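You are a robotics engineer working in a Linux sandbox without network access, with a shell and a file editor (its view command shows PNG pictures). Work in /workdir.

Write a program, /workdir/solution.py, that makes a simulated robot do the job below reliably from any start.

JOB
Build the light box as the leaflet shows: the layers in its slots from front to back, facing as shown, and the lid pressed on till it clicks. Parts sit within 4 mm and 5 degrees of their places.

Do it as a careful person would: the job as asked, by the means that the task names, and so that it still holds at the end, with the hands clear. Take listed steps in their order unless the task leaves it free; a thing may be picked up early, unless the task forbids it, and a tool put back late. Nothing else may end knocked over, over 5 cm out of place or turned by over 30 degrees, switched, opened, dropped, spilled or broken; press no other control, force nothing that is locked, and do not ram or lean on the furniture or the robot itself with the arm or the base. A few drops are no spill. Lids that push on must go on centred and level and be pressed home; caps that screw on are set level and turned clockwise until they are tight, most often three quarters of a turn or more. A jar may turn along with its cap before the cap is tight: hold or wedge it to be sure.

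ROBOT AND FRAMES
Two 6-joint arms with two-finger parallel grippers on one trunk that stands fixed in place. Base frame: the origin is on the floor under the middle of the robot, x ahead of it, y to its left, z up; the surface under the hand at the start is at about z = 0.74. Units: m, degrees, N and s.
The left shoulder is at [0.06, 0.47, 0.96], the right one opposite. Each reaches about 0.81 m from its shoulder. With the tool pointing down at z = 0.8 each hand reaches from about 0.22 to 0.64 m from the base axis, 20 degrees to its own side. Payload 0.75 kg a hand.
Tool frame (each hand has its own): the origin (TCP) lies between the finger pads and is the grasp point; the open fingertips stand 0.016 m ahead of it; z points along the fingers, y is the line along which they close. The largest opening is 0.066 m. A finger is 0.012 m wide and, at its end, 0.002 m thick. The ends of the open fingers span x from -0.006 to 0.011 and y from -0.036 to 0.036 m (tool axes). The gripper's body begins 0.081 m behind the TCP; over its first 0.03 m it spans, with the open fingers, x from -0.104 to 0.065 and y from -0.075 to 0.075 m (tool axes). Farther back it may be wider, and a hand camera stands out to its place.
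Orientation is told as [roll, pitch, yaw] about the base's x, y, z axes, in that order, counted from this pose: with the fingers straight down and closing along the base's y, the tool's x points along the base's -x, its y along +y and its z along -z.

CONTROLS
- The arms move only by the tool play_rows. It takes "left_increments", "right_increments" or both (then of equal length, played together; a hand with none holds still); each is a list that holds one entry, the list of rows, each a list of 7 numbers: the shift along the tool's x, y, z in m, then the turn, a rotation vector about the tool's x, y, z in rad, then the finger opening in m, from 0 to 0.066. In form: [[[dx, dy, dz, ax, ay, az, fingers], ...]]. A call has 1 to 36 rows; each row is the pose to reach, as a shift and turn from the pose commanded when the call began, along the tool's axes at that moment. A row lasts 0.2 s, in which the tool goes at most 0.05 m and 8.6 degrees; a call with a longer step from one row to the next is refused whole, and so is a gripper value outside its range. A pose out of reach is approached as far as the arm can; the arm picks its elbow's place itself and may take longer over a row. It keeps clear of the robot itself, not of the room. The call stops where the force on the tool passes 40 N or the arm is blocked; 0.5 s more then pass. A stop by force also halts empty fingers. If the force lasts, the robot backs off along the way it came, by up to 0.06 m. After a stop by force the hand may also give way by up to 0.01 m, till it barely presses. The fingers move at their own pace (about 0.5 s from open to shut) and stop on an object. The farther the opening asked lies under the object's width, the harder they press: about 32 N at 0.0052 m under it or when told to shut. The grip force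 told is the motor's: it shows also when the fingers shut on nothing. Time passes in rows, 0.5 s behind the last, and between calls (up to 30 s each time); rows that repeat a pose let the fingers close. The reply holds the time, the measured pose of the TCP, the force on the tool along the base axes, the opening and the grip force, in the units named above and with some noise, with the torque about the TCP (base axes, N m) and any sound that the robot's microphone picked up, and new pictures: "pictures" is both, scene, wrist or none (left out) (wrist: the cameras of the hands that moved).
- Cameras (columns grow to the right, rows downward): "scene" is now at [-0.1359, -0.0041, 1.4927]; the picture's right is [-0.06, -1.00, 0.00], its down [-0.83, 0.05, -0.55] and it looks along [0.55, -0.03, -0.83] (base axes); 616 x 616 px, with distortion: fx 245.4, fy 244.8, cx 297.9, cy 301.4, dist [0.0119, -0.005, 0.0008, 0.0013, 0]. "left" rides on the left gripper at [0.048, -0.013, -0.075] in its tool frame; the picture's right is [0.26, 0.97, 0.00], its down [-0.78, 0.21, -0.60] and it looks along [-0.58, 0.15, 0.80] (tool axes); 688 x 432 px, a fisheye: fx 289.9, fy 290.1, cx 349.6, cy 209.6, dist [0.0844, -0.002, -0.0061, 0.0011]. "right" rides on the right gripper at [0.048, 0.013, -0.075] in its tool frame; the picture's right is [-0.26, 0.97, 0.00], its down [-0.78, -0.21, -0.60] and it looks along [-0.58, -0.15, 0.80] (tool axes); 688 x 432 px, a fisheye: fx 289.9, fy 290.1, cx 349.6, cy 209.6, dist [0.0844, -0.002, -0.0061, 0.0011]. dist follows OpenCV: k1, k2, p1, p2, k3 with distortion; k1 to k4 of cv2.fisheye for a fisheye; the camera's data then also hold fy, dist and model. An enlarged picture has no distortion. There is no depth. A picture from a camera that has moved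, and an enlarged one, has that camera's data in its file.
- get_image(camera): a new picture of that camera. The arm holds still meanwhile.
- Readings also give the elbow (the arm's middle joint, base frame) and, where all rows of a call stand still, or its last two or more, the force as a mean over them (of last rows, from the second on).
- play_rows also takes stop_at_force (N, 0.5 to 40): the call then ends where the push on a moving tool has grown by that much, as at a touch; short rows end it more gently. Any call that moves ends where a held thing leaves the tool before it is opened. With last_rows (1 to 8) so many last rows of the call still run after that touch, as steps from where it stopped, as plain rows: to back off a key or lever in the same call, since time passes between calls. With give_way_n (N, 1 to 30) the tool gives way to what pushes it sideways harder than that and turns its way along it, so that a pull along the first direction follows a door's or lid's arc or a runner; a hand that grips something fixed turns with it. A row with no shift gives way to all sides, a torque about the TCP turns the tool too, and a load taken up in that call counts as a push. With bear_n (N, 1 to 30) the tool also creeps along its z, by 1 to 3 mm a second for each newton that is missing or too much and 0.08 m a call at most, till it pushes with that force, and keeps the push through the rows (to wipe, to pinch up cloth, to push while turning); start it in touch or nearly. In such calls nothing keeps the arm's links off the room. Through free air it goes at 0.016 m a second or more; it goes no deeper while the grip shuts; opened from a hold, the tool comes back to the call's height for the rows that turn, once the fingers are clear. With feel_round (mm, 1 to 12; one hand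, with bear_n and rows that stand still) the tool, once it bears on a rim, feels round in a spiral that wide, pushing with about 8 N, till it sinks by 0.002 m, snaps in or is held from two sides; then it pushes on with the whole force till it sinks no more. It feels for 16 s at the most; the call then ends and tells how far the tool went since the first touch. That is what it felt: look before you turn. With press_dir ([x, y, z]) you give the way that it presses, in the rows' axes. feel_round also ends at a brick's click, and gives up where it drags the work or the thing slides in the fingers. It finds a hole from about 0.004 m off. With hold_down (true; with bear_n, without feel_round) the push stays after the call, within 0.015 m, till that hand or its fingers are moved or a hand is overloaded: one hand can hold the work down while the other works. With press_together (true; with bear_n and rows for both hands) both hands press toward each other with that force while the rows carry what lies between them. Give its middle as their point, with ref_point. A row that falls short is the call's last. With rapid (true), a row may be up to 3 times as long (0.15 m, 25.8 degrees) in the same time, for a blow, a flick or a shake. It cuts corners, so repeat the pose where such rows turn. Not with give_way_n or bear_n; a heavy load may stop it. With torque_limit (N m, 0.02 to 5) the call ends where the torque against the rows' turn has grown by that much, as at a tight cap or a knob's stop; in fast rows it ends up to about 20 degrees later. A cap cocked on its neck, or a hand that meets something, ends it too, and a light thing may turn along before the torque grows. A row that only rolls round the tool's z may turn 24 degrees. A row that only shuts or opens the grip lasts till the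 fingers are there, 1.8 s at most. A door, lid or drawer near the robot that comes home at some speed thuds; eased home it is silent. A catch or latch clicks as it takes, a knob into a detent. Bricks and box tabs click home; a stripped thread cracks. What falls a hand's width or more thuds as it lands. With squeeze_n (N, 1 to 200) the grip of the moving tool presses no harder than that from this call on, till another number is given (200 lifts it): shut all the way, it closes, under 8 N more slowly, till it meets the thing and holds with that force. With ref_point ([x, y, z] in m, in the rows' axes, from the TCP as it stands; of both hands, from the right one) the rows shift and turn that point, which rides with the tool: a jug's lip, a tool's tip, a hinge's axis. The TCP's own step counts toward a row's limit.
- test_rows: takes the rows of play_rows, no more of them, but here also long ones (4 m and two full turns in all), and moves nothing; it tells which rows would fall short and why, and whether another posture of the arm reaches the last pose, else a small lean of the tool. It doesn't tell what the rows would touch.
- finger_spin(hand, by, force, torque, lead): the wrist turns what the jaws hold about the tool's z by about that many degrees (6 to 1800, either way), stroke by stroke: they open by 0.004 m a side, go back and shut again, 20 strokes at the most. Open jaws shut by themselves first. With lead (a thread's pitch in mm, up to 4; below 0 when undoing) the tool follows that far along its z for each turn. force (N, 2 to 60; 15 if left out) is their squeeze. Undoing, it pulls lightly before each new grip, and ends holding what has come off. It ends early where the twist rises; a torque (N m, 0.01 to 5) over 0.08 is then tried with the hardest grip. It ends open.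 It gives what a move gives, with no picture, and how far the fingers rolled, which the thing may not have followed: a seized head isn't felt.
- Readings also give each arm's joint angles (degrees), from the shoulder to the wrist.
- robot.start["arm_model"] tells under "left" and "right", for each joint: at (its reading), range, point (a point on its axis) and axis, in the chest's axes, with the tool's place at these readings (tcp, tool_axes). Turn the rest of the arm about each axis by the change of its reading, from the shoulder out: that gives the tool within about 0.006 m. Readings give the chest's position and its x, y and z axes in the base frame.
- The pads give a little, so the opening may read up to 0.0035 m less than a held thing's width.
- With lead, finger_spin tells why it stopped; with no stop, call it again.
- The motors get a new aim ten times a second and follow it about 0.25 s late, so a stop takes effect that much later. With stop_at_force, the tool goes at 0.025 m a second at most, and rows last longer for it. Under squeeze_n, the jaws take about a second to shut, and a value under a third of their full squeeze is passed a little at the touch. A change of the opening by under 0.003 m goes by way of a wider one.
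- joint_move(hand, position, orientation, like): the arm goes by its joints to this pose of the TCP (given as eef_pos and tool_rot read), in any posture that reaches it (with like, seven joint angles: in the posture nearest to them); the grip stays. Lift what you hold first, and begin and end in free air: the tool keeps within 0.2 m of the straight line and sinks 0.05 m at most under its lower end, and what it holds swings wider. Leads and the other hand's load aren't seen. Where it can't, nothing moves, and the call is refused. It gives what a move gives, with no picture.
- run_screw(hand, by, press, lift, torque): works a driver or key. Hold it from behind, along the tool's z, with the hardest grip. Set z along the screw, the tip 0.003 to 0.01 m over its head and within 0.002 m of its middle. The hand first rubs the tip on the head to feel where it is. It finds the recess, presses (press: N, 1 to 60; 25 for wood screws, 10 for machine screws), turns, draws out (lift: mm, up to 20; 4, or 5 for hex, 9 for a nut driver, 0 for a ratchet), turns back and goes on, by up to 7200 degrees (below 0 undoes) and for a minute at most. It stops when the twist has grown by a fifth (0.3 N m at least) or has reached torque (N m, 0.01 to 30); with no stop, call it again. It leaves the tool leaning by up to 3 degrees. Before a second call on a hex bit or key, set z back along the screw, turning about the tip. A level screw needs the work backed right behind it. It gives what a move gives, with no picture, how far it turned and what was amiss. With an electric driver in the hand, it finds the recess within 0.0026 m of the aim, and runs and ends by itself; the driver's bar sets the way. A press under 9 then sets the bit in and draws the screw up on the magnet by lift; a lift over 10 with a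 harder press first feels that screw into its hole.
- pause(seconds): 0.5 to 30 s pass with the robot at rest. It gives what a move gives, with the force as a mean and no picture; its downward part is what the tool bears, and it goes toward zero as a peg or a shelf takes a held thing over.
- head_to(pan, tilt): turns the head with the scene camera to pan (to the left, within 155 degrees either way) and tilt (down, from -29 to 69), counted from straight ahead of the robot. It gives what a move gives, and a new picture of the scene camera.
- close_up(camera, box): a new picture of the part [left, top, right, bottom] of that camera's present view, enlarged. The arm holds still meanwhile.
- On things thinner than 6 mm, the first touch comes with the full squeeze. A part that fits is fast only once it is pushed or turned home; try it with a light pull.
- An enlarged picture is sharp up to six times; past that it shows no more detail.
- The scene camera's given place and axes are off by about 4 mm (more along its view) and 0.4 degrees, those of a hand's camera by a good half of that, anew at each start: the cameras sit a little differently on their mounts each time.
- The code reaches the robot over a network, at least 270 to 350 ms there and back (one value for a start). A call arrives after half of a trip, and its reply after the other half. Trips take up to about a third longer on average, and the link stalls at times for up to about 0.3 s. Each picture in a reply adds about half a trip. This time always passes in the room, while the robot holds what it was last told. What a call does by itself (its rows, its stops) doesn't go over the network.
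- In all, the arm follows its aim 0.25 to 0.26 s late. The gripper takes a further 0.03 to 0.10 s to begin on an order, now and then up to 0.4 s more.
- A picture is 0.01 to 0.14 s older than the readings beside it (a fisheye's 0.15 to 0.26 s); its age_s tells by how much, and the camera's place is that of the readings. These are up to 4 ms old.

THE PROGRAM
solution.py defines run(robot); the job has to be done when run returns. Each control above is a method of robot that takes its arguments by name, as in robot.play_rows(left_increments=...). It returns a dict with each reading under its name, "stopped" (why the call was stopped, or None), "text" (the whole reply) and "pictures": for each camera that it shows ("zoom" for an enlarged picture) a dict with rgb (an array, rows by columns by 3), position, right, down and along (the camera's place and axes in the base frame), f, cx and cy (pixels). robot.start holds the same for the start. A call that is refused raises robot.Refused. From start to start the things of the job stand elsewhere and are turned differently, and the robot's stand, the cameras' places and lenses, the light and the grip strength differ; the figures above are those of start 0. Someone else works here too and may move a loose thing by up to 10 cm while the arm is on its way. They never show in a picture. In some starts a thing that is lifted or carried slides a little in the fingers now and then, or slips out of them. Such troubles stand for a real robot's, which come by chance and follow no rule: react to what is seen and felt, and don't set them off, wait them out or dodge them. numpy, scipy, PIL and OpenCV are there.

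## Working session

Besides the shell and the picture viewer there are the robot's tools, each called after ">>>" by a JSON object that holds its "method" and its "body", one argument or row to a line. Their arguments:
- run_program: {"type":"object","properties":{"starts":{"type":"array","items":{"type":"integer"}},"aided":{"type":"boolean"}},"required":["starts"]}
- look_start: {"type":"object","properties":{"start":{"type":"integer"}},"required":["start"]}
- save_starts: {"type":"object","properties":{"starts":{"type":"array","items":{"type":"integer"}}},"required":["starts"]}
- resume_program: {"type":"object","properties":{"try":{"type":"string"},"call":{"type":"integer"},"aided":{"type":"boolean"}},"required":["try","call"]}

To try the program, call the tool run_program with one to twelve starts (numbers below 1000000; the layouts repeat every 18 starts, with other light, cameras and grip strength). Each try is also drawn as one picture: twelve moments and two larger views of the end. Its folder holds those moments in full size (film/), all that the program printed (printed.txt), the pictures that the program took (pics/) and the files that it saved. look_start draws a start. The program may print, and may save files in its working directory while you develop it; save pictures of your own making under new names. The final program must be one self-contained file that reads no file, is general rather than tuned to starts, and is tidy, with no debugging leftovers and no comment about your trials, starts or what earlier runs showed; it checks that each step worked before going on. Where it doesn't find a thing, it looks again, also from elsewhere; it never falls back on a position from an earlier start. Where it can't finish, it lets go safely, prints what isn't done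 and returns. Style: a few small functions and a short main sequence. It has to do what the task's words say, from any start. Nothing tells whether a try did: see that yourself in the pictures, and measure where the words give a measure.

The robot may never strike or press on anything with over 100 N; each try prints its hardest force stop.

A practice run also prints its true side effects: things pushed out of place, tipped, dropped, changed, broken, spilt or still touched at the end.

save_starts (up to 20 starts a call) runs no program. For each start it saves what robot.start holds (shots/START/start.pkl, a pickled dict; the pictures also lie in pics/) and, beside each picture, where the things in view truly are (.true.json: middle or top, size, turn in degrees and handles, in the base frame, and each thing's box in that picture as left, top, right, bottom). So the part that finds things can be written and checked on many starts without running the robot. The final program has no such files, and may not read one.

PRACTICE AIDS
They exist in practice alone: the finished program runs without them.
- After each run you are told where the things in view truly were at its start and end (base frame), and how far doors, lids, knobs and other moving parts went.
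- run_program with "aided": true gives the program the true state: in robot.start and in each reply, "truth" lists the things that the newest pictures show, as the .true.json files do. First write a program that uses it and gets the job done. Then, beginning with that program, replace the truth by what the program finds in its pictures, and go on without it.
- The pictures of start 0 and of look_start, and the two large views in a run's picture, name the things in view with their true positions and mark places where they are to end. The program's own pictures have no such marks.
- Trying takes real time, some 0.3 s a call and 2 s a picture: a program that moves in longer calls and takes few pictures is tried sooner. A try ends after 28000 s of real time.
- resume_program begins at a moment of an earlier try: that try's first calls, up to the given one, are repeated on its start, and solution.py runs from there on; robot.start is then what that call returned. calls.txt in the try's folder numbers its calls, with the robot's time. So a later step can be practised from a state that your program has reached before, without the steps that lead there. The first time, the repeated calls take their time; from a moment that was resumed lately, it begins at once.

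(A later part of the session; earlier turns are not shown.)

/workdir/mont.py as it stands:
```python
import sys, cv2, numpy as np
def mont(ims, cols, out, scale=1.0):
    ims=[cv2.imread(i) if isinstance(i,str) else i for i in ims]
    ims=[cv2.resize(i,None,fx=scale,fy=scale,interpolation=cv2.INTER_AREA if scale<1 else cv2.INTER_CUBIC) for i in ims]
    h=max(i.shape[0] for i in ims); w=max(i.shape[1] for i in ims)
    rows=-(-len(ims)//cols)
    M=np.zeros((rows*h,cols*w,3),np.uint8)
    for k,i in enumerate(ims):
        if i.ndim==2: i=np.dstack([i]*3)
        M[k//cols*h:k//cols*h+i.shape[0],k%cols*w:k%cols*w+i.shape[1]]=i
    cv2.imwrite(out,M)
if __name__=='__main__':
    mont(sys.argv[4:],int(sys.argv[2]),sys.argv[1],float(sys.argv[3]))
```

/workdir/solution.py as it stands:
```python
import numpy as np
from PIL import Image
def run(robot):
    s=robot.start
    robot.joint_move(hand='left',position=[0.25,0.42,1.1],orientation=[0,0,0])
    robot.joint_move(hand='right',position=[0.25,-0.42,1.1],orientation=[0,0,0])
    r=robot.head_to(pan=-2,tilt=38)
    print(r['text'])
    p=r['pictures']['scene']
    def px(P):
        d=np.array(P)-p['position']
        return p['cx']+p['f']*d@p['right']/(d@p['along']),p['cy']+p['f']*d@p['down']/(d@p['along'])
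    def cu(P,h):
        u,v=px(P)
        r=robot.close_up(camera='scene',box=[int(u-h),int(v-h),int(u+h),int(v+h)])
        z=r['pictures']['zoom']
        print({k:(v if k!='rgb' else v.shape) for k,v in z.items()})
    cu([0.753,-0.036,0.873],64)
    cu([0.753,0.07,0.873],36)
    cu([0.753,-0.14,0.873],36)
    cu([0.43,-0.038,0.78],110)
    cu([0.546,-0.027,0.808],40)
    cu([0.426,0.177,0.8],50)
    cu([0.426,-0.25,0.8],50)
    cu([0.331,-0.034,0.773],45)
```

View /workdir/tmp/m.png

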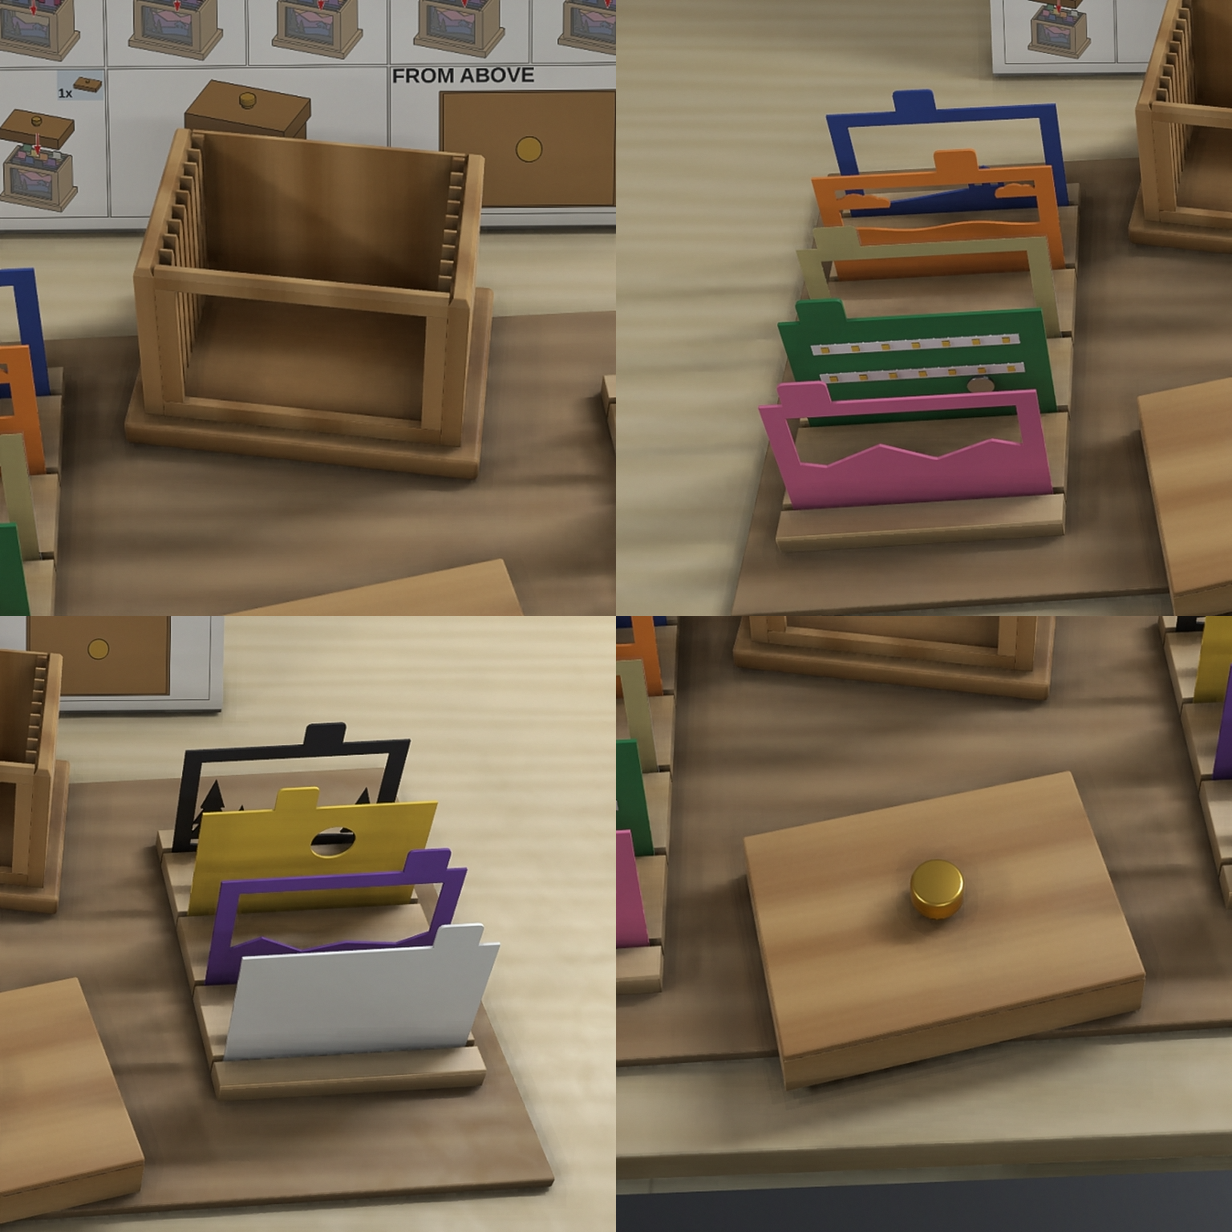

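```bash
cd /workdir; mkdir -p src; cat > src/base0.py <<'E'
import numpy as np, cv2, pickle, time, os
from scipy.spatial.transform import Rotation as Rot
DOWN = np.diag([-1.0, 1.0, -1.0])
def pose(R=None, p=(0, 0, 0)):
    T = np.eye(4)
    if R is not None: T[:3, :3] = R
    T[:3, 3] = p
    return T
def rot(axis, deg): return Rot.from_euler(axis, deg, degrees=True).as_matrix()
def inv(T): return pose(T[:3, :3].T, -T[:3, :3].T @ T[:3, 3])
def read_pose(r, h): return pose(rot('xyz', r[h + '_tool_rot']) @ DOWN, r[h + '_eef_pos'])
def vec(T): return np.r_[T[:3, 3], Rot.from_matrix(T[:3, :3]).as_rotvec()]
LOG=[]
def keep(r,tag=''):
    LOG.append((tag,r)); return r
def dump(): pickle.dump(LOG,open('log.pkl','wb'))
class Arm:
    def __init__(s, robot, h):
        s.robot, s.h = robot, h
        s.r = robot.start; s.cmd = read_pose(s.r, h); s.open = s.r[h+'_gripper_width']; s.open=min(s.open,.066)
    def move(s, T, opening=None, step=0.03, turn=7, hold=0, **kw):
        if opening is not None: s.open = opening
        v = vec(inv(s.cmd) @ T)
        n = int(max(1, np.ceil(np.linalg.norm(v[:3]) / step), np.ceil(np.degrees(np.linalg.norm(v[3:])) / turn)))
        rows = [list(map(float, v * k / n)) + [s.open] for k in range(1, n + 1)]
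        rows += rows[-1:]*hold
        s.r = s.robot.play_rows(**{s.h + '_increments': [rows]}, **kw)
        s.cmd = T
        e = vec(inv(T) @ read_pose(s.r, s.h))
        print(s.h, 'err', np.round(T[:3,:3]@e[:3] * 1000, 1), np.round(np.degrees(T[:3,:3]@e[3:]), 1), s.r['stopped'], s.r[s.h + '_contact_force'], s.r[s.h + '_gripper_width'], s.r[s.h + '_grip_force'], s.r[s.h+'_joint angles'])
        keep(s.r,('move',s.h,T))
        return s.r
def cam_pose(p): return pose(np.array([p['right'],p['down'],p['along']]).T,p['position'])
def px(p,P):
    d=(np.array(P)-p['position'])@cam_pose(p)[:3,:3]
    if p.get('model')=='fisheye':
        r=np.hypot(d[0],d[1]); t=np.arctan2(r,d[2]); k=p['dist']
        s=t*(1+k[0]*t**2+k[1]*t**4+k[2]*t**6+k[3]*t**8)/r
    else: s=1/d[2]
    return p['cx']+p['f']*d[0]*s,p['cy']+p['f']*d[1]*s
def zoom(robot,cam,p,P,h,w=None):
    u,v=px(p,P); w=w or h
    H,W=p['rgb'].shape[:2]
    u=np.clip(u,w,W-w); v=np.clip(v,h,H-h)
    box=[int(u-w),int(v-h),int(u+w),int(v+h)]
    return keep(robot.close_up(camera=cam,box=box),('zoom',cam,box))
def tool(p,yaw=0,tilt=0,roll=0): return pose(rot('z',yaw)@rot('y',-tilt)@DOWN@rot('z',roll),p)
E
cat > src/e1.py <<'E'
def run(robot):
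    print(os.getcwd(), os.listdir('.'))
    L,R=Arm(robot,'left'),Arm(robot,'right')
    R.move(tool([0.25,-0.42,1.1]))
    sc=keep(robot.head_to(pan=10,tilt=48))['pictures']['scene']
    F=np.array([0.492,0.11,0.868])
    for T in [tool([0.46,0.11,0.93],0,0),tool([0.49,0.14,0.93],-90,10),tool([0.49,0.11,0.90],-90,30),tool([0.48,0.13,0.92],-90,-20)]:
        L.move(pose(None,[0,0,0.04])@T)
        p=L.move(T,pictures='wrist')['pictures']['left']
        r=zoom(robot,'left',p,F,130,200)
        print({k:(v if k!='rgb' else v.shape) for k,v in r['pictures']['zoom'].items()})
        zoom(robot,'left',p,F+[0,-0.07,0],60,96)
        zoom(robot,'scene',sc,T[:3,3]+[0,0,.03],55)
    print(r['text']); print(r.keys()); print(r.get('truth'))
    print(L.r['text'])
    dump()
E
cat src/base0.py src/e1.py > solution.py
```

```text
(no output)
```

>>> {"method": "run_program", "body": {
  "starts": [1],
  "aided": true
}}

```text
start 1: the program ran to its end; ended at 27 s after 22 calls; force stops 0; side effects: none; picture: runs/004_start1/film.png
truly, at the start (base frame, m): oak light box frame middle [0.492, 0.11, 0.808], turned -90.0 degrees; clear front pane middle [0.432, 0.325, 0.807], turned -90.0 degrees; black card layer middle [0.506, -0.105, 0.807], turned -90.0 degrees; blue card layer middle [0.532, 0.325, 0.807], turned -90.0 degrees; purple card layer middle [0.407, -0.105, 0.807], turned -90.0 degrees; pink card layer middle [0.332, 0.325, 0.807], turned -90.0 degrees; orange card layer middle [0.482, 0.325, 0.807], turned -90.0 degrees; yellow card layer middle [0.456, -0.105, 0.807], turned -90.0 degrees; white diffuser sheet middle [0.356, -0.105, 0.807], turned -90.0 degrees; green lamp panel middle [0.38, 0.325, 0.808], turned -90.0 degrees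; oak light box lid middle [0.343, 0.11, 0.773], turned -90.0 degrees; card layer board middle [0.43, 0.11, 0.751], turned -90.0 degrees
truly, at the end (base frame, m): oak light box frame middle [0.492, 0.11, 0.808], turned -90.0 degrees; clear front pane middle [0.432, 0.325, 0.807], turned -90.0 degrees; black card layer middle [0.506, -0.105, 0.807], turned -90.0 degrees; blue card layer middle [0.532, 0.325, 0.807], turned -90.0 degrees; purple card layer middle [0.407, -0.105, 0.807], turned -90.0 degrees; pink card layer middle [0.332, 0.325, 0.807], turned -90.0 degrees; orange card layer middle [0.482, 0.325, 0.807], turned -90.0 degrees; yellow card layer middle [0.456, -0.105, 0.807], turned -90.0 degrees; white diffuser sheet middle [0.356, -0.105, 0.807], turned -90.0 degrees; green lamp panel middle [0.38, 0.325, 0.808], turned -90.0 degrees; oak light box lid middle [0.343, 0.11, 0.773], turned -90.0 degrees; card layer board middle [0.43, 0.11, 0.751], turned -90.0 degrees; light box leaflet middle [0.741, 0.102, 0.873], turned -79.0 degrees
19], 'yaw': -90.0, 'tilt': 1, 'foot_top_z': [0.748, 0.867]}, {'name': 'black card layer', 'centre': [0.506, -0.105, 0.807], 'size': [0.138, 0.002, 0.119], 'yaw': -90.0, 'tilt': 1, 'foot_top_z': [0.748, 0.867]}, {'name': 'blue card layer', 'centre': [0.532, 0.325, 0.807], 'size': [0.138, 0.002, 0.119], 'yaw': -90.0, 'tilt': 2, 'foot_top_z': [0.748, 0.867]}, {'name': 'purple card layer', 'centre': [0.407, -0.105, 0.807], 'size': [0.138, 0.002, 0.119], 'yaw': -90.0, 'tilt': 2, 'foot_top_z': [0.748, 0.867]}, {'name': 'pink card layer', 'centre': [0.332, 0.325, 0.807], 'size': [0.138, 0.002, 0.119], 'yaw': -90.0, 'tilt': 2, 'foot_top_z': [0.748, 0.867]}, {'name': 'orange card layer', 'centre': [0.482, 0.325, 0.807], 'size':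 [0.138, 0.002, 0.119], 'yaw': -90.0, 'tilt': 2, 'foot_top_z': [0.748, 0.867]}, {'name': 'yellow card layer', 'centre': [0.456, -0.105, 0.807], 'size': [0.138, 0.002, 0.119], 'yaw': -90.0, 'tilt': 1, 'foot_top_z': [0.748, 0.867]}, {'name': 'white diffuser sheet', 'centre': [0.356, -0.105, 0.807], 'size': [0.138, 0.002, 0.119], 'yaw': -90.0, 'tilt': 1, 'foot_top_z': [0.748, 0.867]}, {'name': 'green lamp panel', 'centre': [0.38, 0.325, 0.808], 'size': [0.138, 0.004, 0.119], 'yaw': -90.0, 'tilt': 1, 'foot_top_z': [0.748, 0.867]}, {'name': 'oak light box lid', 'centre': [0.343, 0.11, 0.773], 'size': [0.172, 0.116, 0.05], 'yaw': -90.0, 'tilt': 0, 'foot_top_z': [0.748, 0.798]}, {'name': 'card layer board', 'centre': [0.43, 0.11, 0.751], 'size': [0.62, 0.3, 0.022], 'yaw': -90.0, 'tilt': 0, 'foot_top_z': [0.74, 0.762]}, {'name': 'light box leaflet', 'centre': [0.741, 0.102, 0.873], 'size': [0.42, 0.193, 0.265], 'yaw': -79.0, 'tilt': 0, 'foot_top_z': [0.74, 1.005]}]
clock: 25.2
left_eef_pos: [0.4827, 0.1271, 0.9023]
left_tool_rot: [-1.0, 15.0, -90.1]
left_contact_force: [14.6, -14.1, 0.4]
left_torque: [0.09, 0.02, -0.09]
left_gripper_width: 0.0659
left_grip_force: 0.0
left_joint angles: [42.8, 55.6, 0.0, 31.6, -10.6, 103.7, -48.7]
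left_elbow: [0.2649, 0.2798, 1.0813]
right_eef_pos: [0.2484, -0.4195, 1.0988]
right_tool_rot: [1.0, -0.1, -0.2]
right_contact_force: [2.0, 0.7, 1.1]
right_torque: [-0.05, 0.0, -0.05]
right_gripper_width: 0.066
right_grip_force: 0.2
right_joint angles: [14.1, -30.7, 0.0, 111.1, 0.9, 99.3, 14.4]
right_elbow: [-0.0356, -0.4956, 1.2491]
left joints allow a turn about the tool's z of: [120.0, -220.0]
chest position: [0.0, 0.0001, 0.9599]
chest axes: [[1.0, 0.0, 0.0], [0.0, 1.0, 0.0], [0.0, 0.0, 1.0]]
head pan, tilt: [10.0, 47.9]
```

```bash
cd /workdir; cut -c1-330 runs/004_start1/printed.txt | grep -v "^left_\|^right_\|^chest"; ls runs/004_start1 runs/004_start1/pics | grep -v json | tr '\n' ' '; P=runs/004_start1/pics; python3 mont.py tmp/m.png 2 1 $P/004_left.png $P/005_zoom.png $P/009_left.png $P/010_zoom.png $P/014_left.png $P/016_zoom.png; python3 mont.py tmp/m2.png 2 1 $P/007_zoom.png $P/017_zoom.png
```

```text
/workdir/runs/004_start1 ['.link', 'solution.py', 'printed.txt', 'pics']
right err [-0.4  1.6  0.3] [ 0.6 -0.5 -0.2] None [3.6, 1.1, 3.5] 0.066 0.1 [14.7, -30.5, 0.0, 110.7, 0.5, 99.3, 14.9]
left err [-3.8 -2.  -0.8] [ 0.3  0.5 -0.1] None [-11.2, 9.4, -4.4] 0.0659 0.1 [42.4, 40.2, 0.0, 46.2, 0.1, 94.1, 42.3]
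left err [-0.3 -3.5  4.5] [-0.2 -0.1 -0.2] None [1.4, -2.1, 2.7] 0.0659 0.1 [42.2, 40.4, 0.0, 52.6, 0.1, 86.8, 42.0]
{'position': array([0.4114, 0.0946, 1.0098]), 'right': array([-0.2524,  0.9676, -0.0044]), 'down': array([0.7755, 0.2051, 0.5971]), 'along': array([ 0.5786,  0.1473, -0.8022]), 'f': 395.0, 'cx': 363.6, 'cy': 409.9, 'age_s': 0.157, 'rgb': (688, 688, 3)}
left err [ -3.4  -2.  -12.5] [ 0.8  1.3 -0. ] None [-2.1, 1.6, -3.5] 0.0659 0.0 [34.9, 36.3, 0.0, 55.9, 8.3, 83.6, -55.7]
left err [-1.1 -3.3  1.2] [ 0.   0.1 -0.1] None [3.0, -2.4, 1.6] 0.0659 0.0 [34.8, 36.3, 0.0, 61.1, 8.5, 77.1, -56.9]
{'position': array([0.4763, 0.197 , 0.9969]), 'right': array([ 0.9673,  0.2492, -0.0474]), 'down': array([ 0.2057, -0.6607,  0.722 ]), 'along': array([ 0.1486, -0.7081, -0.6903]), 'f': 379.8, 'cx': 345.3, 'cy': 456.9, 'age_s': 0.167, 'rgb': (688, 688, 3)}
left err [ -1.6  -2.7 -10.7] [ 0.9  0.8 -0.5] None [11.2, -7.3, 0.2] 0.0659 0.0 [31.6, 33.7, 0.0, 70.4, 28.2, 63.5, -68.8]
left err [-0.4 -4.3  6.5] [-0.3 -0.3 -0.2] None [1.9, -1.6, 2.9] 0.0659 0.1 [31.6, 34.5, 0.0, 73.9, 30.2, 58.3, -71.9]
{'position': array([0.4765, 0.185 , 0.9466]), 'right': array([ 0.9684,  0.2163, -0.1245]), 'down': array([ 0.1993, -0.3701,  0.9073]), 'along': array([ 0.1502, -0.9034, -0.4015]), 'f': 364.6, 'cx': 291.6, 'cy': 492.8, 'age_s': 0.176, 'rgb': (688, 688, 3)}
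left err [  2.8  -1.3 -10.3] [-5.8  0.4  0.3] None [3.9, -4.1, 0.2] 0.0659 0.0 [42.6, 58.2, 0.0, 17.1, -11.2, 114.4, -50.9]
left err [  2.7  -2.9 -17.7] [-5.   1.   0.2] None [14.6, -14.1, 0.4] 0.0659 0.0 [42.8, 55.6, 0.0, 31.6, -10.6, 103.7, -48.7]
{'position': array([0.4707, 0.154 , 0.9878]), 'right': array([0.9671, 0.2495, 0.0496]), 'down': array([ 0.2139, -0.9031,  0.3723]), 'along': array([ 0.1377, -0.3494, -0.9268]), 'f': 411.2, 'cx': 327.2, 'cy': 345.1, 'age_s': 0.172, 'rgb': (688, 688, 3)}
1.42 times; it has an f, cx and cy of its own
dict_keys(['stopped', 'text', '1.42 times; it has an f, cx and cy of its own', 'truth', 'pictures'])
[{'name': 'oak light box frame', 'centre': [0.492, 0.11, 0.808], 'size': [0.18, 0.12, 0.12], 'yaw': -90.0, 'tilt': 0, 'foot_top_z': [0.748, 0.868]}, {'name': 'clear front pane', 'centre': [0.432, 0.325, 0.807], 'size': [0.138, 0.002, 0.119], 'yaw': -90.0, 'tilt': 1, 'foot_top_z': [0.748, 0.867]}, {'name': 'black card layer', 'ce
clock: 25.2
left joints allow a turn about the tool's z of: [120.0, -220.0]
head pan, tilt: [10.0, 47.9]
runs/004_start1: calls.txt film film.png log.pkl pics printed.txt solution.py  runs/004_start1/pics: 000_left.png 000_right.png 000_scene.png 002_scene.png 004_left.png 005_zoom.png 006_zoom.png 008_zoom.png 010_left.png 012_zoom.png 013_zoom.png 014_zoom.png 016_left.png 017_zoom.png 019_zoom.png 020_zoom.png 022_left.png 023_zoom.png 025_zoom.png 026_zoom.png [ WARN:0@0.029] global loadsave.cpp:275 findDecoder imread_('runs/004_start1/pics/009_left.png'): can't open/read file: check file path/integrity
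[ WARN:0@0.029] global loadsave.cpp:275 findDecoder imread_('runs/004_start1/pics/010_zoom.png'): can't open/read file: check file path/integrity
[ WARN:0@0.029] global loadsave.cpp:275 findDecoder imread_('runs/004_start1/pics/014_left.png'): can't open/read file: check file path/integrity
[ WARN:0@0.029] global loadsave.cpp:275 findDecoder imread_('runs/004_start1/pics/016_zoom.png'): can't open/read file: check file path/integrity
Traceback (most recent call last):
  File "/workdir/mont.py", line 13, in <module>
    mont(sys.argv[4:],int(sys.argv[2]),sys.argv[1],float(sys.argv[3]))
    ~~~~^^^^^^^^^^^^^^^^^^^^^^^^^^^^^^^^^^^^^^^^^^^^^^^^^^^^^^^^^^^^^^
  File "/workdir/mont.py", line 4, in mont
    ims=[cv2.resize(i,None,fx=scale,fy=scale,interpolation=cv2.INTER_AREA if scale<1 else cv2.INTER_CUBIC) for i in ims]
         ~~~~~~~~~~^^^^^^^^^^^^^^^^^^^^^^^^^^^^^^^^^^^^^^^^^^^^^^^^^^^^^^^^^^^^^^^^^^^^^^^^^^^^^^^^^^^^^^^
cv2.error: OpenCV(4.12.0) /io/opencv/modules/imgproc/src/resize.cpp:4208: error: (-215:Assertion failed) !ssize.empty() in function 'resize'

[ WARN:0@0.007] global loadsave.cpp:275 findDecoder imread_('runs/004_start1/pics/007_zoom.png'): can't open/read file: check file path/integrity
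Traceback (most recent call last):
  File "/workdir/mont.py", line 13, in <module>
    mont(sys.argv[4:],int(sys.argv[2]),sys.argv[1],float(sys.argv[3]))
    ~~~~^^^^^^^^^^^^^^^^^^^^^^^^^^^^^^^^^^^^^^^^^^^^^^^^^^^^^^^^^^^^^^
  File "/workdir/mont.py", line 4, in mont
    ims=[cv2.resize(i,None,fx=scale,fy=scale,interpolation=cv2.INTER_AREA if scale<1 else cv2.INTER_CUBIC) for i in ims]
         ~~~~~~~~~~^^^^^^^^^^^^^^^^^^^^^^^^^^^^^^^^^^^^^^^^^^^^^^^^^^^^^^^^^^^^^^^^^^^^^^^^^^^^^^^^^^^^^^^
cv2.error: OpenCV(4.12.0) /io/opencv/modules/imgproc/src/resize.cpp:4208: error: (-215:Assertion failed) !ssize.empty() in function 'resize'
```

View /workdir/tmp/m.png

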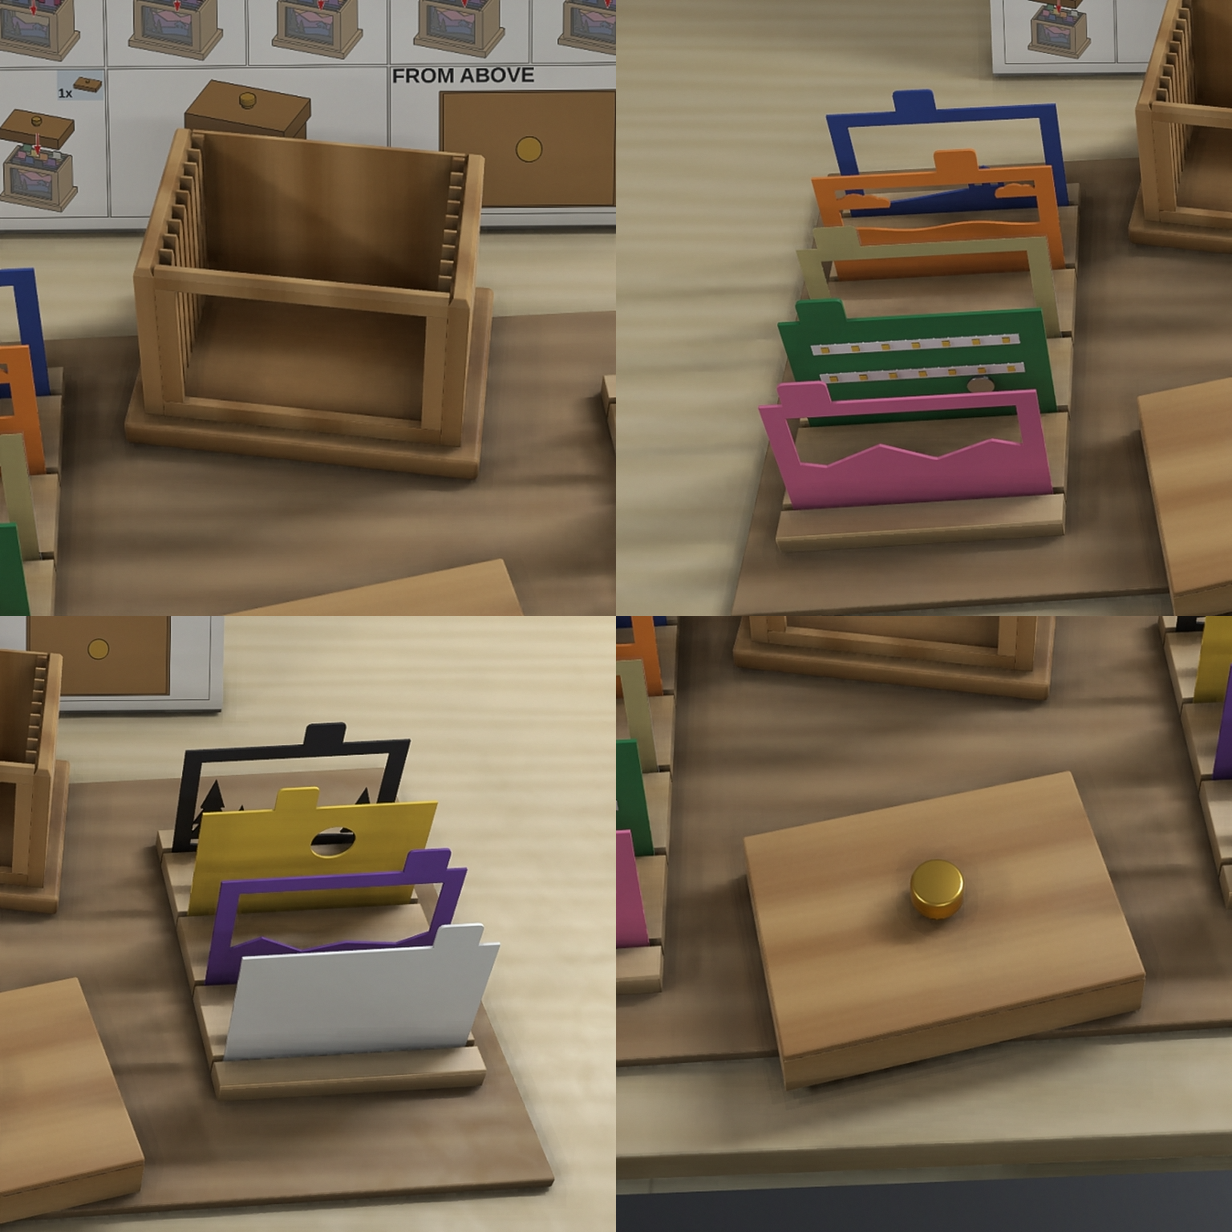

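View /workdir/tmp/m2.png

```text
The path /workdir/tmp/m2.png does not exist. Please provide a valid path.
```

```bash
cd /workdir; sed -i "s/^if __name__=='__main__':/if __name__=='__main__':\n    import os\n    if os.path.exists(sys.argv[1]): os.remove(sys.argv[1])/" mont.py; P=runs/004_start1/pics; python3 mont.py tmp/m.png 2 1 $P/005_zoom.png $P/012_zoom.png $P/013_zoom.png $P/020_zoom.png
```

```text
(no output)
```

View /workdir/tmp/m.png

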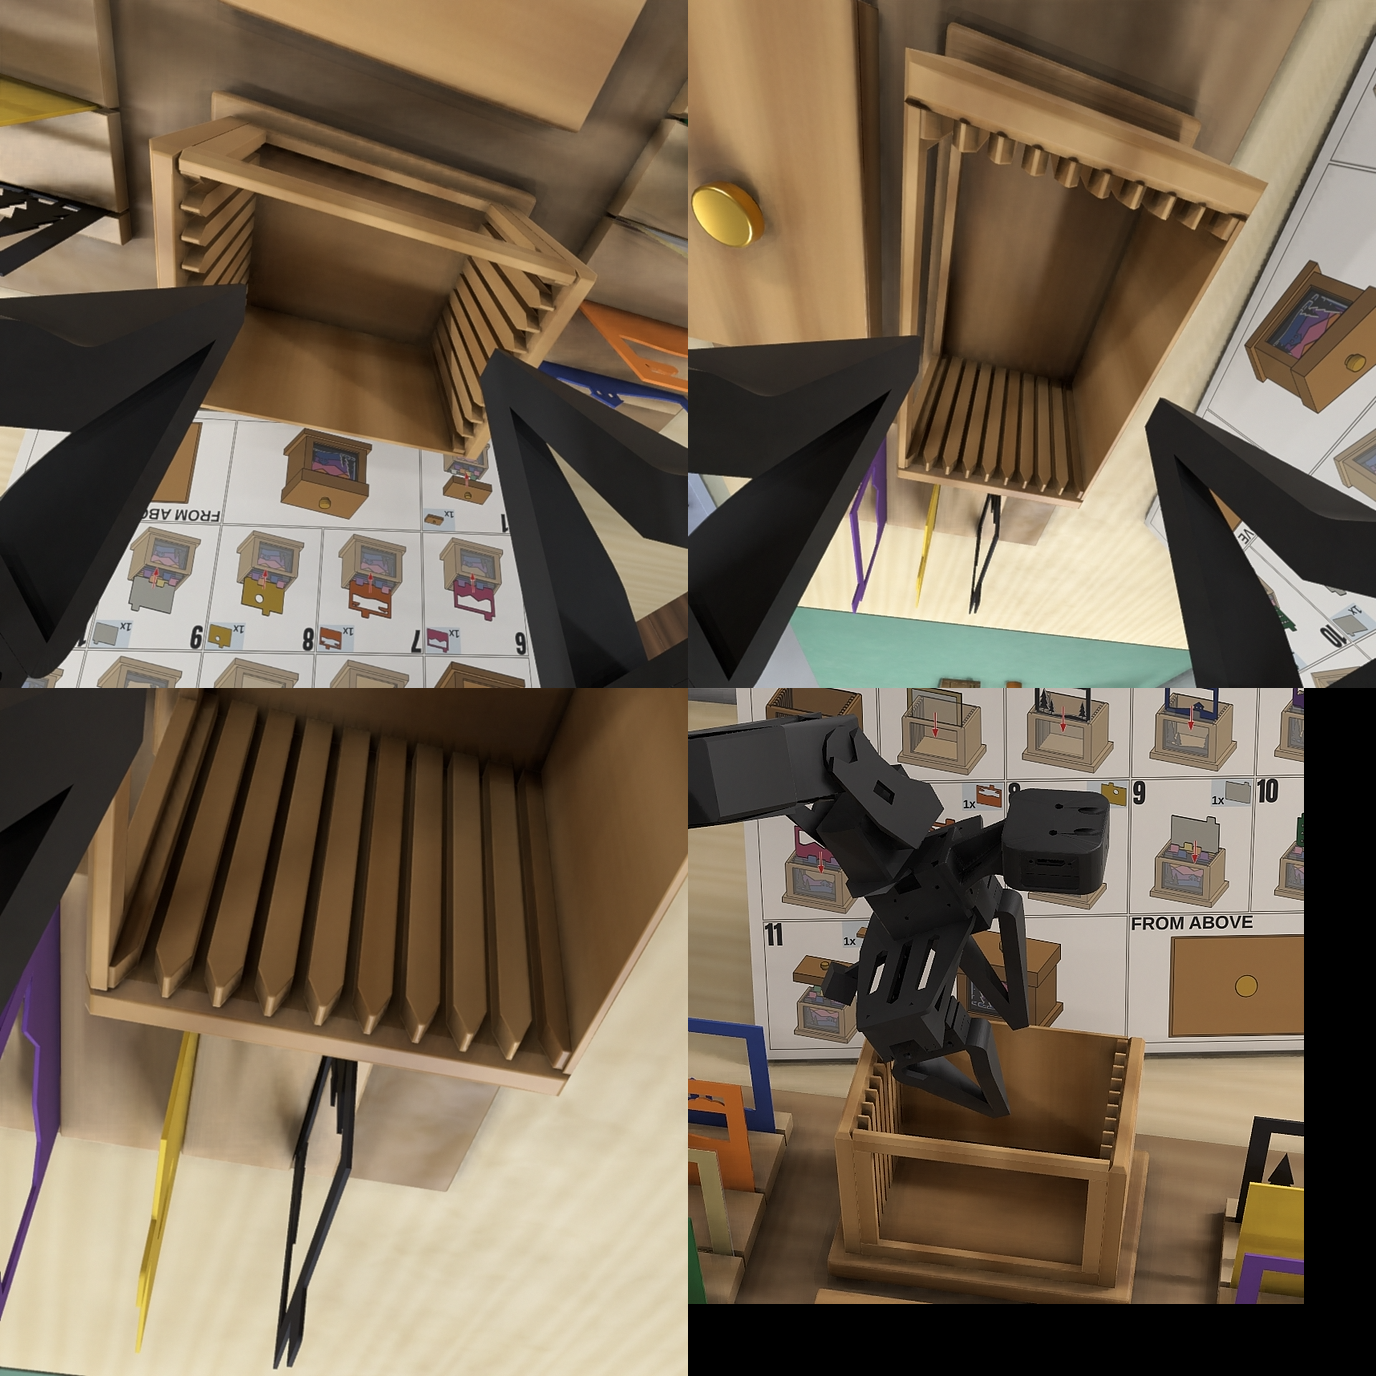

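```bash
cd /workdir; cat > truth.py <<'E'
import json, numpy as np
NAMES=['clear','black','blue','purple','pink','orange','yellow','white','green']
def short(n):
    w=n.split()
    return w[0] if w[0] in NAMES else w[-1]
def truth(s):
    t={}
    for c in ['left','right','scene']:
        for x in json.load(open(f'/workdir/shots/{s%18}/pics/000_{c}.true.json'))['things']: t[short(x['name'])]=x
    return t
E
cat > reach.py <<'E'
from truth import *
TAB=dict(zip(NAMES,[-.048,.016,-.016,.048,-.048,.016,-.016,.048,-.048]))
SH={'L':np.array([.06,.47,.96]),'R':np.array([.06,-.47,.96])}
def wd(a,c,yaw,u,v,z,phi):
    y=np.radians(yaw); ex=np.array([np.cos(y),np.sin(y),0]); ey=np.array([-np.sin(y),np.cos(y),0])
    p=np.array([c[0],c[1],z])+u*ex+v*ey+0.2*(np.sin(np.radians(phi))*ex+[0,0,np.cos(np.radians(phi))])
    return np.linalg.norm(p-SH[a])
def best(t,F,yaw,mx,both=True):
    out=[]
    for i,n in enumerate(NAMES):
        out.append(min((max(wd(a,F,yaw,TAB[n],(i-4)*.01,0.995,ph), wd(a,t[n]['centre'],t[n]['yaw'],TAB[n],0,0.89,ph) if both else 0),a,ph) for a in 'LR' for ph in range(-mx,mx+1,15)))
    return out
for s in range(18):
    t=truth(s); F=t['frame']['centre']; B=t['board']['centre']
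    o=[max(best(t,F,t['frame']['yaw'],60))[0],max(best(t,F,t['frame']['yaw'],60,False))[0]]
    for dx,mx in [(0.062,60),(-0.06,45),(-0.06,30)]:
        o.append(min((round(max(best(t,[B[0]+dx,B[1]+dy],yw,mx))[0],3).item(),dy,yw) for dy in(-.03,0,.03) for yw in range(-135,-44,15)))
    print(s,B[:2],F[:2],t['frame']['yaw'],'asis %.3f handover %.3f'%tuple(o[:2]),o[2:])
E
python3 reach.py
cat > src/e2.py <<'E'
def run(robot):
    L,R=Arm(robot,'left'),Arm(robot,'right')
    R.move(tool([0.25,-0.42,1.1]))
    sc=keep(robot.head_to(pan=10,tilt=48))['pictures']['scene']
    def shot(h=75):
        keep(robot.close_up(camera='left',box=[128,0,560,432]),('zoom','left'))
        r=zoom(robot,'scene',sc,L.cmd[:3,3]-[0,0,.03],h)
        print([(t['name'][:5]+t['name'][-4:],t['centre'],t['yaw'],t['tilt']) for t in r['truth'] if t['name'][:3] in('oak','pin')])
    L.move(tool([0.343,0.11,0.95],-52,0)); L.move(tool([0.343,0.11,0.84],-52,0)); shot()
    L.move(tool([0.343,0.11,0.797],-52,0),step=.01); L.move(L.cmd,0,hold=3); shot()
    L.move(tool([0.343,0.11,1.0],-52,0)); shot()
    print(robot.pause(seconds=1)['text'][:300])
    R.move(tool([0.30,-0.15,0.98],60,70));R.move(tool([0.30,-0.07,0.90],70,85)); keep(robot.close_up(camera='right',box=[128,0,560,432]),('zoom','right'))
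    R.move(tool([0.30,-0.15,0.98],60,70));R.move(tool([0.25,-0.42,1.1]))
    L.move(tool([0.42,0.5,1.0],38,0)); L.move(tool([0.42,0.5,0.81],38,0)); L.move(tool([0.42,0.5,0.785],38,0),step=.005); shot()
    L.move(L.cmd,.05,hold=3); L.move(tool([0.42,0.5,1.0],38,0))
    L.move(tool([0.492,0.185,0.95],0,0)); L.move(tool([0.492,0.185,0.85],0,0),step=.01); L.move(L.cmd,0,hold=3); shot()
    L.move(tool([0.492,0.185,0.88],0,0),step=.005); shot()
    print(robot.pause(seconds=1)['text'][:300])
    L.move(tool([0.42,0.165,0.88],-45,0),step=.005,turn=3); shot()
    L.move(tool([0.42,0.165,0.848],-45,0),step=.005); shot()
    L.move(L.cmd,.05,hold=3); L.move(tool([0.42,0.165,0.98],-45,0))
    L.move(tool([0.332,0.373,0.95],-90,30),.04); L.move(tool([0.332,0.38,0.90],-90,30)); shot()
    L.move(tool([0.332,0.378,0.865],-90,30),step=.005); L.move(L.cmd,0,hold=3); shot()
    L.move(tool([0.332,0.378,1.0],-90,30),step=.01)
    L.move(tool([0.40,0.15,1.005],-135,30)); shot()
    dump()
E
cat src/base0.py src/e2.py > solution.py
```

```text
0 [0.43, -0.038] [0.546, -0.027] -100.0 asis 0.625 handover 0.608 [(0.563, 0.03, -90), (0.508, 0.03, -90), (0.549, 0.03, -90)]
1 [0.43, 0.11] [0.492, 0.11] -90.0 asis 0.577 handover 0.536 [(0.557, -0.03, -90), (0.536, -0.03, -120), (0.583, -0.03, -135)]
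2 [0.43, 0.11] [0.544, 0.096] -68.0 asis 0.612 handover 0.543 [(0.557, -0.03, -90), (0.536, -0.03, -120), (0.583, -0.03, -135)]
3 [0.43, -0.04] [0.52, -0.028] -131.0 asis 0.678 handover 0.537 [(0.564, 0.03, -90), (0.509, 0.03, -90), (0.55, 0.03, -90)]
4 [0.43, -0.04] [0.537, -0.035] 96.0 asis 0.643 handover 0.598 [(0.564, 0.03, -90), (0.509, 0.03, -90), (0.55, 0.03, -90)]
5 [0.484, 0.06] [0.593, 0.062] -92.0 asis 0.649 handover 0.649 [(0.626, -0.03, -90), (0.554, -0.03, -105), (0.588, -0.03, -105)]
6 [0.43, 0.06] [0.492, 0.06] -90.0 asis 0.590 handover 0.559 [(0.583, -0.03, -90), (0.511, -0.03, -105), (0.556, -0.03, -105)]
7 [0.48, 0.06] [0.572, 0.066] 97.0 asis 0.693 handover 0.618 [(0.623, -0.03, -90), (0.55, -0.03, -105), (0.585, -0.03, -105)]
8 [0.48, 0.16] [0.542, 0.16] -90.0 asis 0.618 handover 0.561 [(0.609, -0.03, -105), (0.582, -0.03, -120), (0.616, -0.03, -105)]
9 [0.43, 0.06] [0.492, 0.06] -90.0 asis 0.590 handover 0.559 [(0.583, -0.03, -90), (0.511, -0.03, -105), (0.556, -0.03, -105)]
10 [0.43, 0.06] [0.52, 0.001] -10.0 asis 0.624 handover 0.583 [(0.583, -0.03, -90), (0.511, -0.03, -105), (0.556, -0.03, -105)]
11 [0.48, 0.11] [0.542, 0.11] -90.0 asis 0.613 handover 0.579 [(0.594, -0.03, -90), (0.575, -0.03, -120), (0.612, -0.03, -135)]
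12 [0.43, 0.06] [0.524, 0.083] 1.0 asis 0.646 handover 0.541 [(0.583, -0.03, -90), (0.511, -0.03, -105), (0.556, -0.03, -105)]
13 [0.43, 0.06] [0.527, 0.049] 131.0 asis 0.739 handover 0.530 [(0.583, -0.03, -90), (0.511, -0.03, -105), (0.556, -0.03, -105)]
14 [0.477, 0.162] [0.576, 0.21] -179.0 asis 0.685 handover 0.513 [(0.606, -0.03, -105), (0.579, -0.03, -120), (0.616, -0.03, -105)]
15 [0.43, 0.06] [0.492, 0.06] -90.0 asis 0.590 handover 0.559 [(0.583, -0.03, -90), (0.511, -0.03, -105), (0.556, -0.03, -105)]
16 [0.48, 0.06] [0.542, 0.06] -90.0 asis 0.624 handover 0.601 [(0.623, -0.03, -90), (0.55, -0.03, -105), (0.585, -0.03, -105)]
17 [0.48, 0.11] [0.562, 0.097] -70.0 asis 0.649 handover 0.562 [(0.594, -0.03, -90), (0.575, -0.03, -120), (0.612, -0.03, -135)]
```

>>> {"method": "run_program", "body": {
  "starts": [1],
  "aided": true
}}

```text
start 1: the program ran to its end; ended at 86 s after 55 calls; force stops 0; side effects: layer pink is still touched; picture: runs/005_start1/film.png
truly, at the start (base frame, m): oak light box frame middle [0.492, 0.11, 0.808], turned -90.0 degrees; clear front pane middle [0.432, 0.325, 0.807], turned -90.0 degrees; black card layer middle [0.506, -0.105, 0.807], turned -90.0 degrees; blue card layer middle [0.532, 0.325, 0.807], turned -90.0 degrees; purple card layer middle [0.407, -0.105, 0.807], turned -90.0 degrees; pink card layer middle [0.332, 0.325, 0.807], turned -90.0 degrees; orange card layer middle [0.482, 0.325, 0.807], turned -90.0 degrees; yellow card layer middle [0.456, -0.105, 0.807], turned -90.0 degrees; white diffuser sheet middle [0.356, -0.105, 0.807], turned -90.0 degrees; green lamp panel middle [0.38, 0.325, 0.808], turned -90.0 degrees; oak light box lid middle [0.343, 0.11, 0.773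], turned -90.0 degrees; card layer board middle [0.43, 0.11, 0.751], turned -90.0 degrees
truly, at the end (base frame, m): oak light box frame middle [0.372, 0.115, 0.808], turned -135.0 degrees; clear front pane middle [0.432, 0.325, 0.807], turned -90.0 degrees; black card layer middle [0.506, -0.105, 0.807], turned -90.0 degrees; blue card layer middle [0.532, 0.325, 0.807], turned -90.0 degrees; purple card layer middle [0.407, -0.105, 0.807], turned -90.0 degrees; pink card layer middle [0.363, 0.117, 0.942], turned -134.0 degrees; orange card layer middle [0.482, 0.325, 0.807], turned -90.0 degrees; yellow card layer middle [0.457, -0.105, 0.807], turned -90.0 degrees; white diffuser sheet middle [0.357, -0.105, 0.807], turned -90.0 degrees; green lamp panel middle [0.38, 0.325, 0.808], turned -90.0 degrees; oak light box lid middle [0.418, 0.493, 0.765], turned -1.0 degrees; card layer board middle [0.43, 0.11, 0.751], turned -90.0 degrees; light box leaflet middle [0.741, 0.102, 0.873], turned -79.0 degrees
 0.765], -1.0, 0)]
left err [ -4.4   1.7 -18.9] [0.8 2.2 0.3] None [0.2, -1.1, -7.5] 0.0159 31.8 [33.3, 39.3, 0.0, 69.0, 0.6, 74.1, 33.4]
[('oak lrame', [0.486, 0.115, 0.812], -90.0, 3), ('pink ayer', [0.332, 0.325, 0.807], -90.0, 2), ('oak l lid', [0.418, 0.493, 0.765], -1.0, 0)]
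clock: 55.8
left_eef_pos: [0.4875, 0.1864, 0.8624]
left_tool_rot: [0.8, 2.2, 0.3]
left_contact_force: [0.6, -0.8, -7.5]
left_mean force: [0.29, -0.47, -7.77]
left_torque: [0.01, 0.02, 0.1]
left_gripper_width: 0.0159
left_grip_force: 31.8
left_joint angles: [33.4, 39.2, 0.0, 68.9, 0.6, 74.2, 33.4]
le
left err [  0.6   3.4 -15.1] [1.1 1.3 0.6] None [9.9, -8.3, -6.9] 0.0159 32.2 [39.9, 30.4, 0.0, 84.0, 0.0, 67.4, -4.6]
[('oak lrame', [0.371, 0.12, 0.815], -135.0, 4), ('pink ayer', [0.332, 0.325, 0.807], -90.0, 2), ('oak l lid', [0.418, 0.493, 0.765], -1.0, 0)]
left err [4.3 0.5 5.4] [-0.6 -0.6  0.3] None [1.9, 0.6, 5.3] 0.0162 31.8 [39.9, 30.7, 0.0, 86.0, 0.1, 62.7, -5.0]
[('oak lrame', [0.373, 0.115, 0.808], -135.0, 0), ('pink ayer', [0.332, 0.325, 0.807], -90.0, 2), ('oak l lid', [0.418, 0.493, 0.765], -1.0, 0)]
left err [3.3 0.3 3.1] [-0.4 -0.1  0.3] None [-1.0, 1.1, 2.9] 0.0503 0.0 [39.9, 30.9, 0.0, 86.0, 0.3, 62.7, -5.0]
left err [ -1.1   3.6 -12. ] [0.7 1.3 0.2] None [1.1, 0.6, -3.8] 0.0503 0.1 [39.9, 24.1, 0.0, 74.0, 0.3, 83.4, -5.0]
left err [ 2.1 -1.2 -1.3] [-0.4  0.  -0. ] None [6.3, -1.3, 0.3] 0.0399 0.1 [-0.6, -9.1, 0.0, 127.9, 33.7, 65.8, -106.1]
left err [ 1.3 -3.1  4.9] [-0.7 -0.5 -0.4] None [1.5, -0.6, 2.6] 0.0399 0.0 [-1.8, -4.2, 0.0, 132.6, 36.8, 58.3, -114.1]
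[('oak lrame', [0.373, 0.115, 0.808], -135.0, 0), ('pink ayer', [0.332, 0.325, 0.807], -90.0, 2), ('oak l lid', [0.418, 0.493, 0.765], -1.0, 0)]
left err [ 3.  -1.1  3.8] [-0.7 -0.6  0.3] None [0.5, 0.5, 3.7] 0.0399 0.0 [-1.8, 1.4, 0.0, 135.2, 40.7, 51.5, -120.0]
left err [ 3.1 -1.1  3.3] [-0.7 -0.4  0.5] None [0.4, 2.3, 3.4] 0.0007 32.3 [-1.8, 1.5, 0.0, 135.3, 40.7, 51.4, -119.8]
[('oak lrame', [0.372, 0.115, 0.808], -135.0, 0), ('pink ayer', [0.329, 0.325, 0.807], -90.0, 1), ('oak l lid', [0.418, 0.493, 0.765], -1.0, 0)]
left err [-2.2 -1.3 -4.7] [-0.8  0.7 -0.3] None [-0.8, -0.3, -4.4] 0.0007 31.6 [-1.9, -13.2, 0.0, 122.5, 31.9, 75.2, -101.6]
left err [-0.5  4.  -1.2] [-0.2  0.6  0.6] None [-9.2, 4.7, -1.1] 0.0007 32.0 [30.7, 24.8, 0.0, 71.3, 29.6, 91.9, -104.8]
[('oak lrame', [0.372, 0.115, 0.808], -135.0, 0), ('pink ayer', [0.363, 0.117, 0.942], -134.0, 2), ('oak l lid', [0.418, 0.493, 0.765], -1.0, 0)]
```

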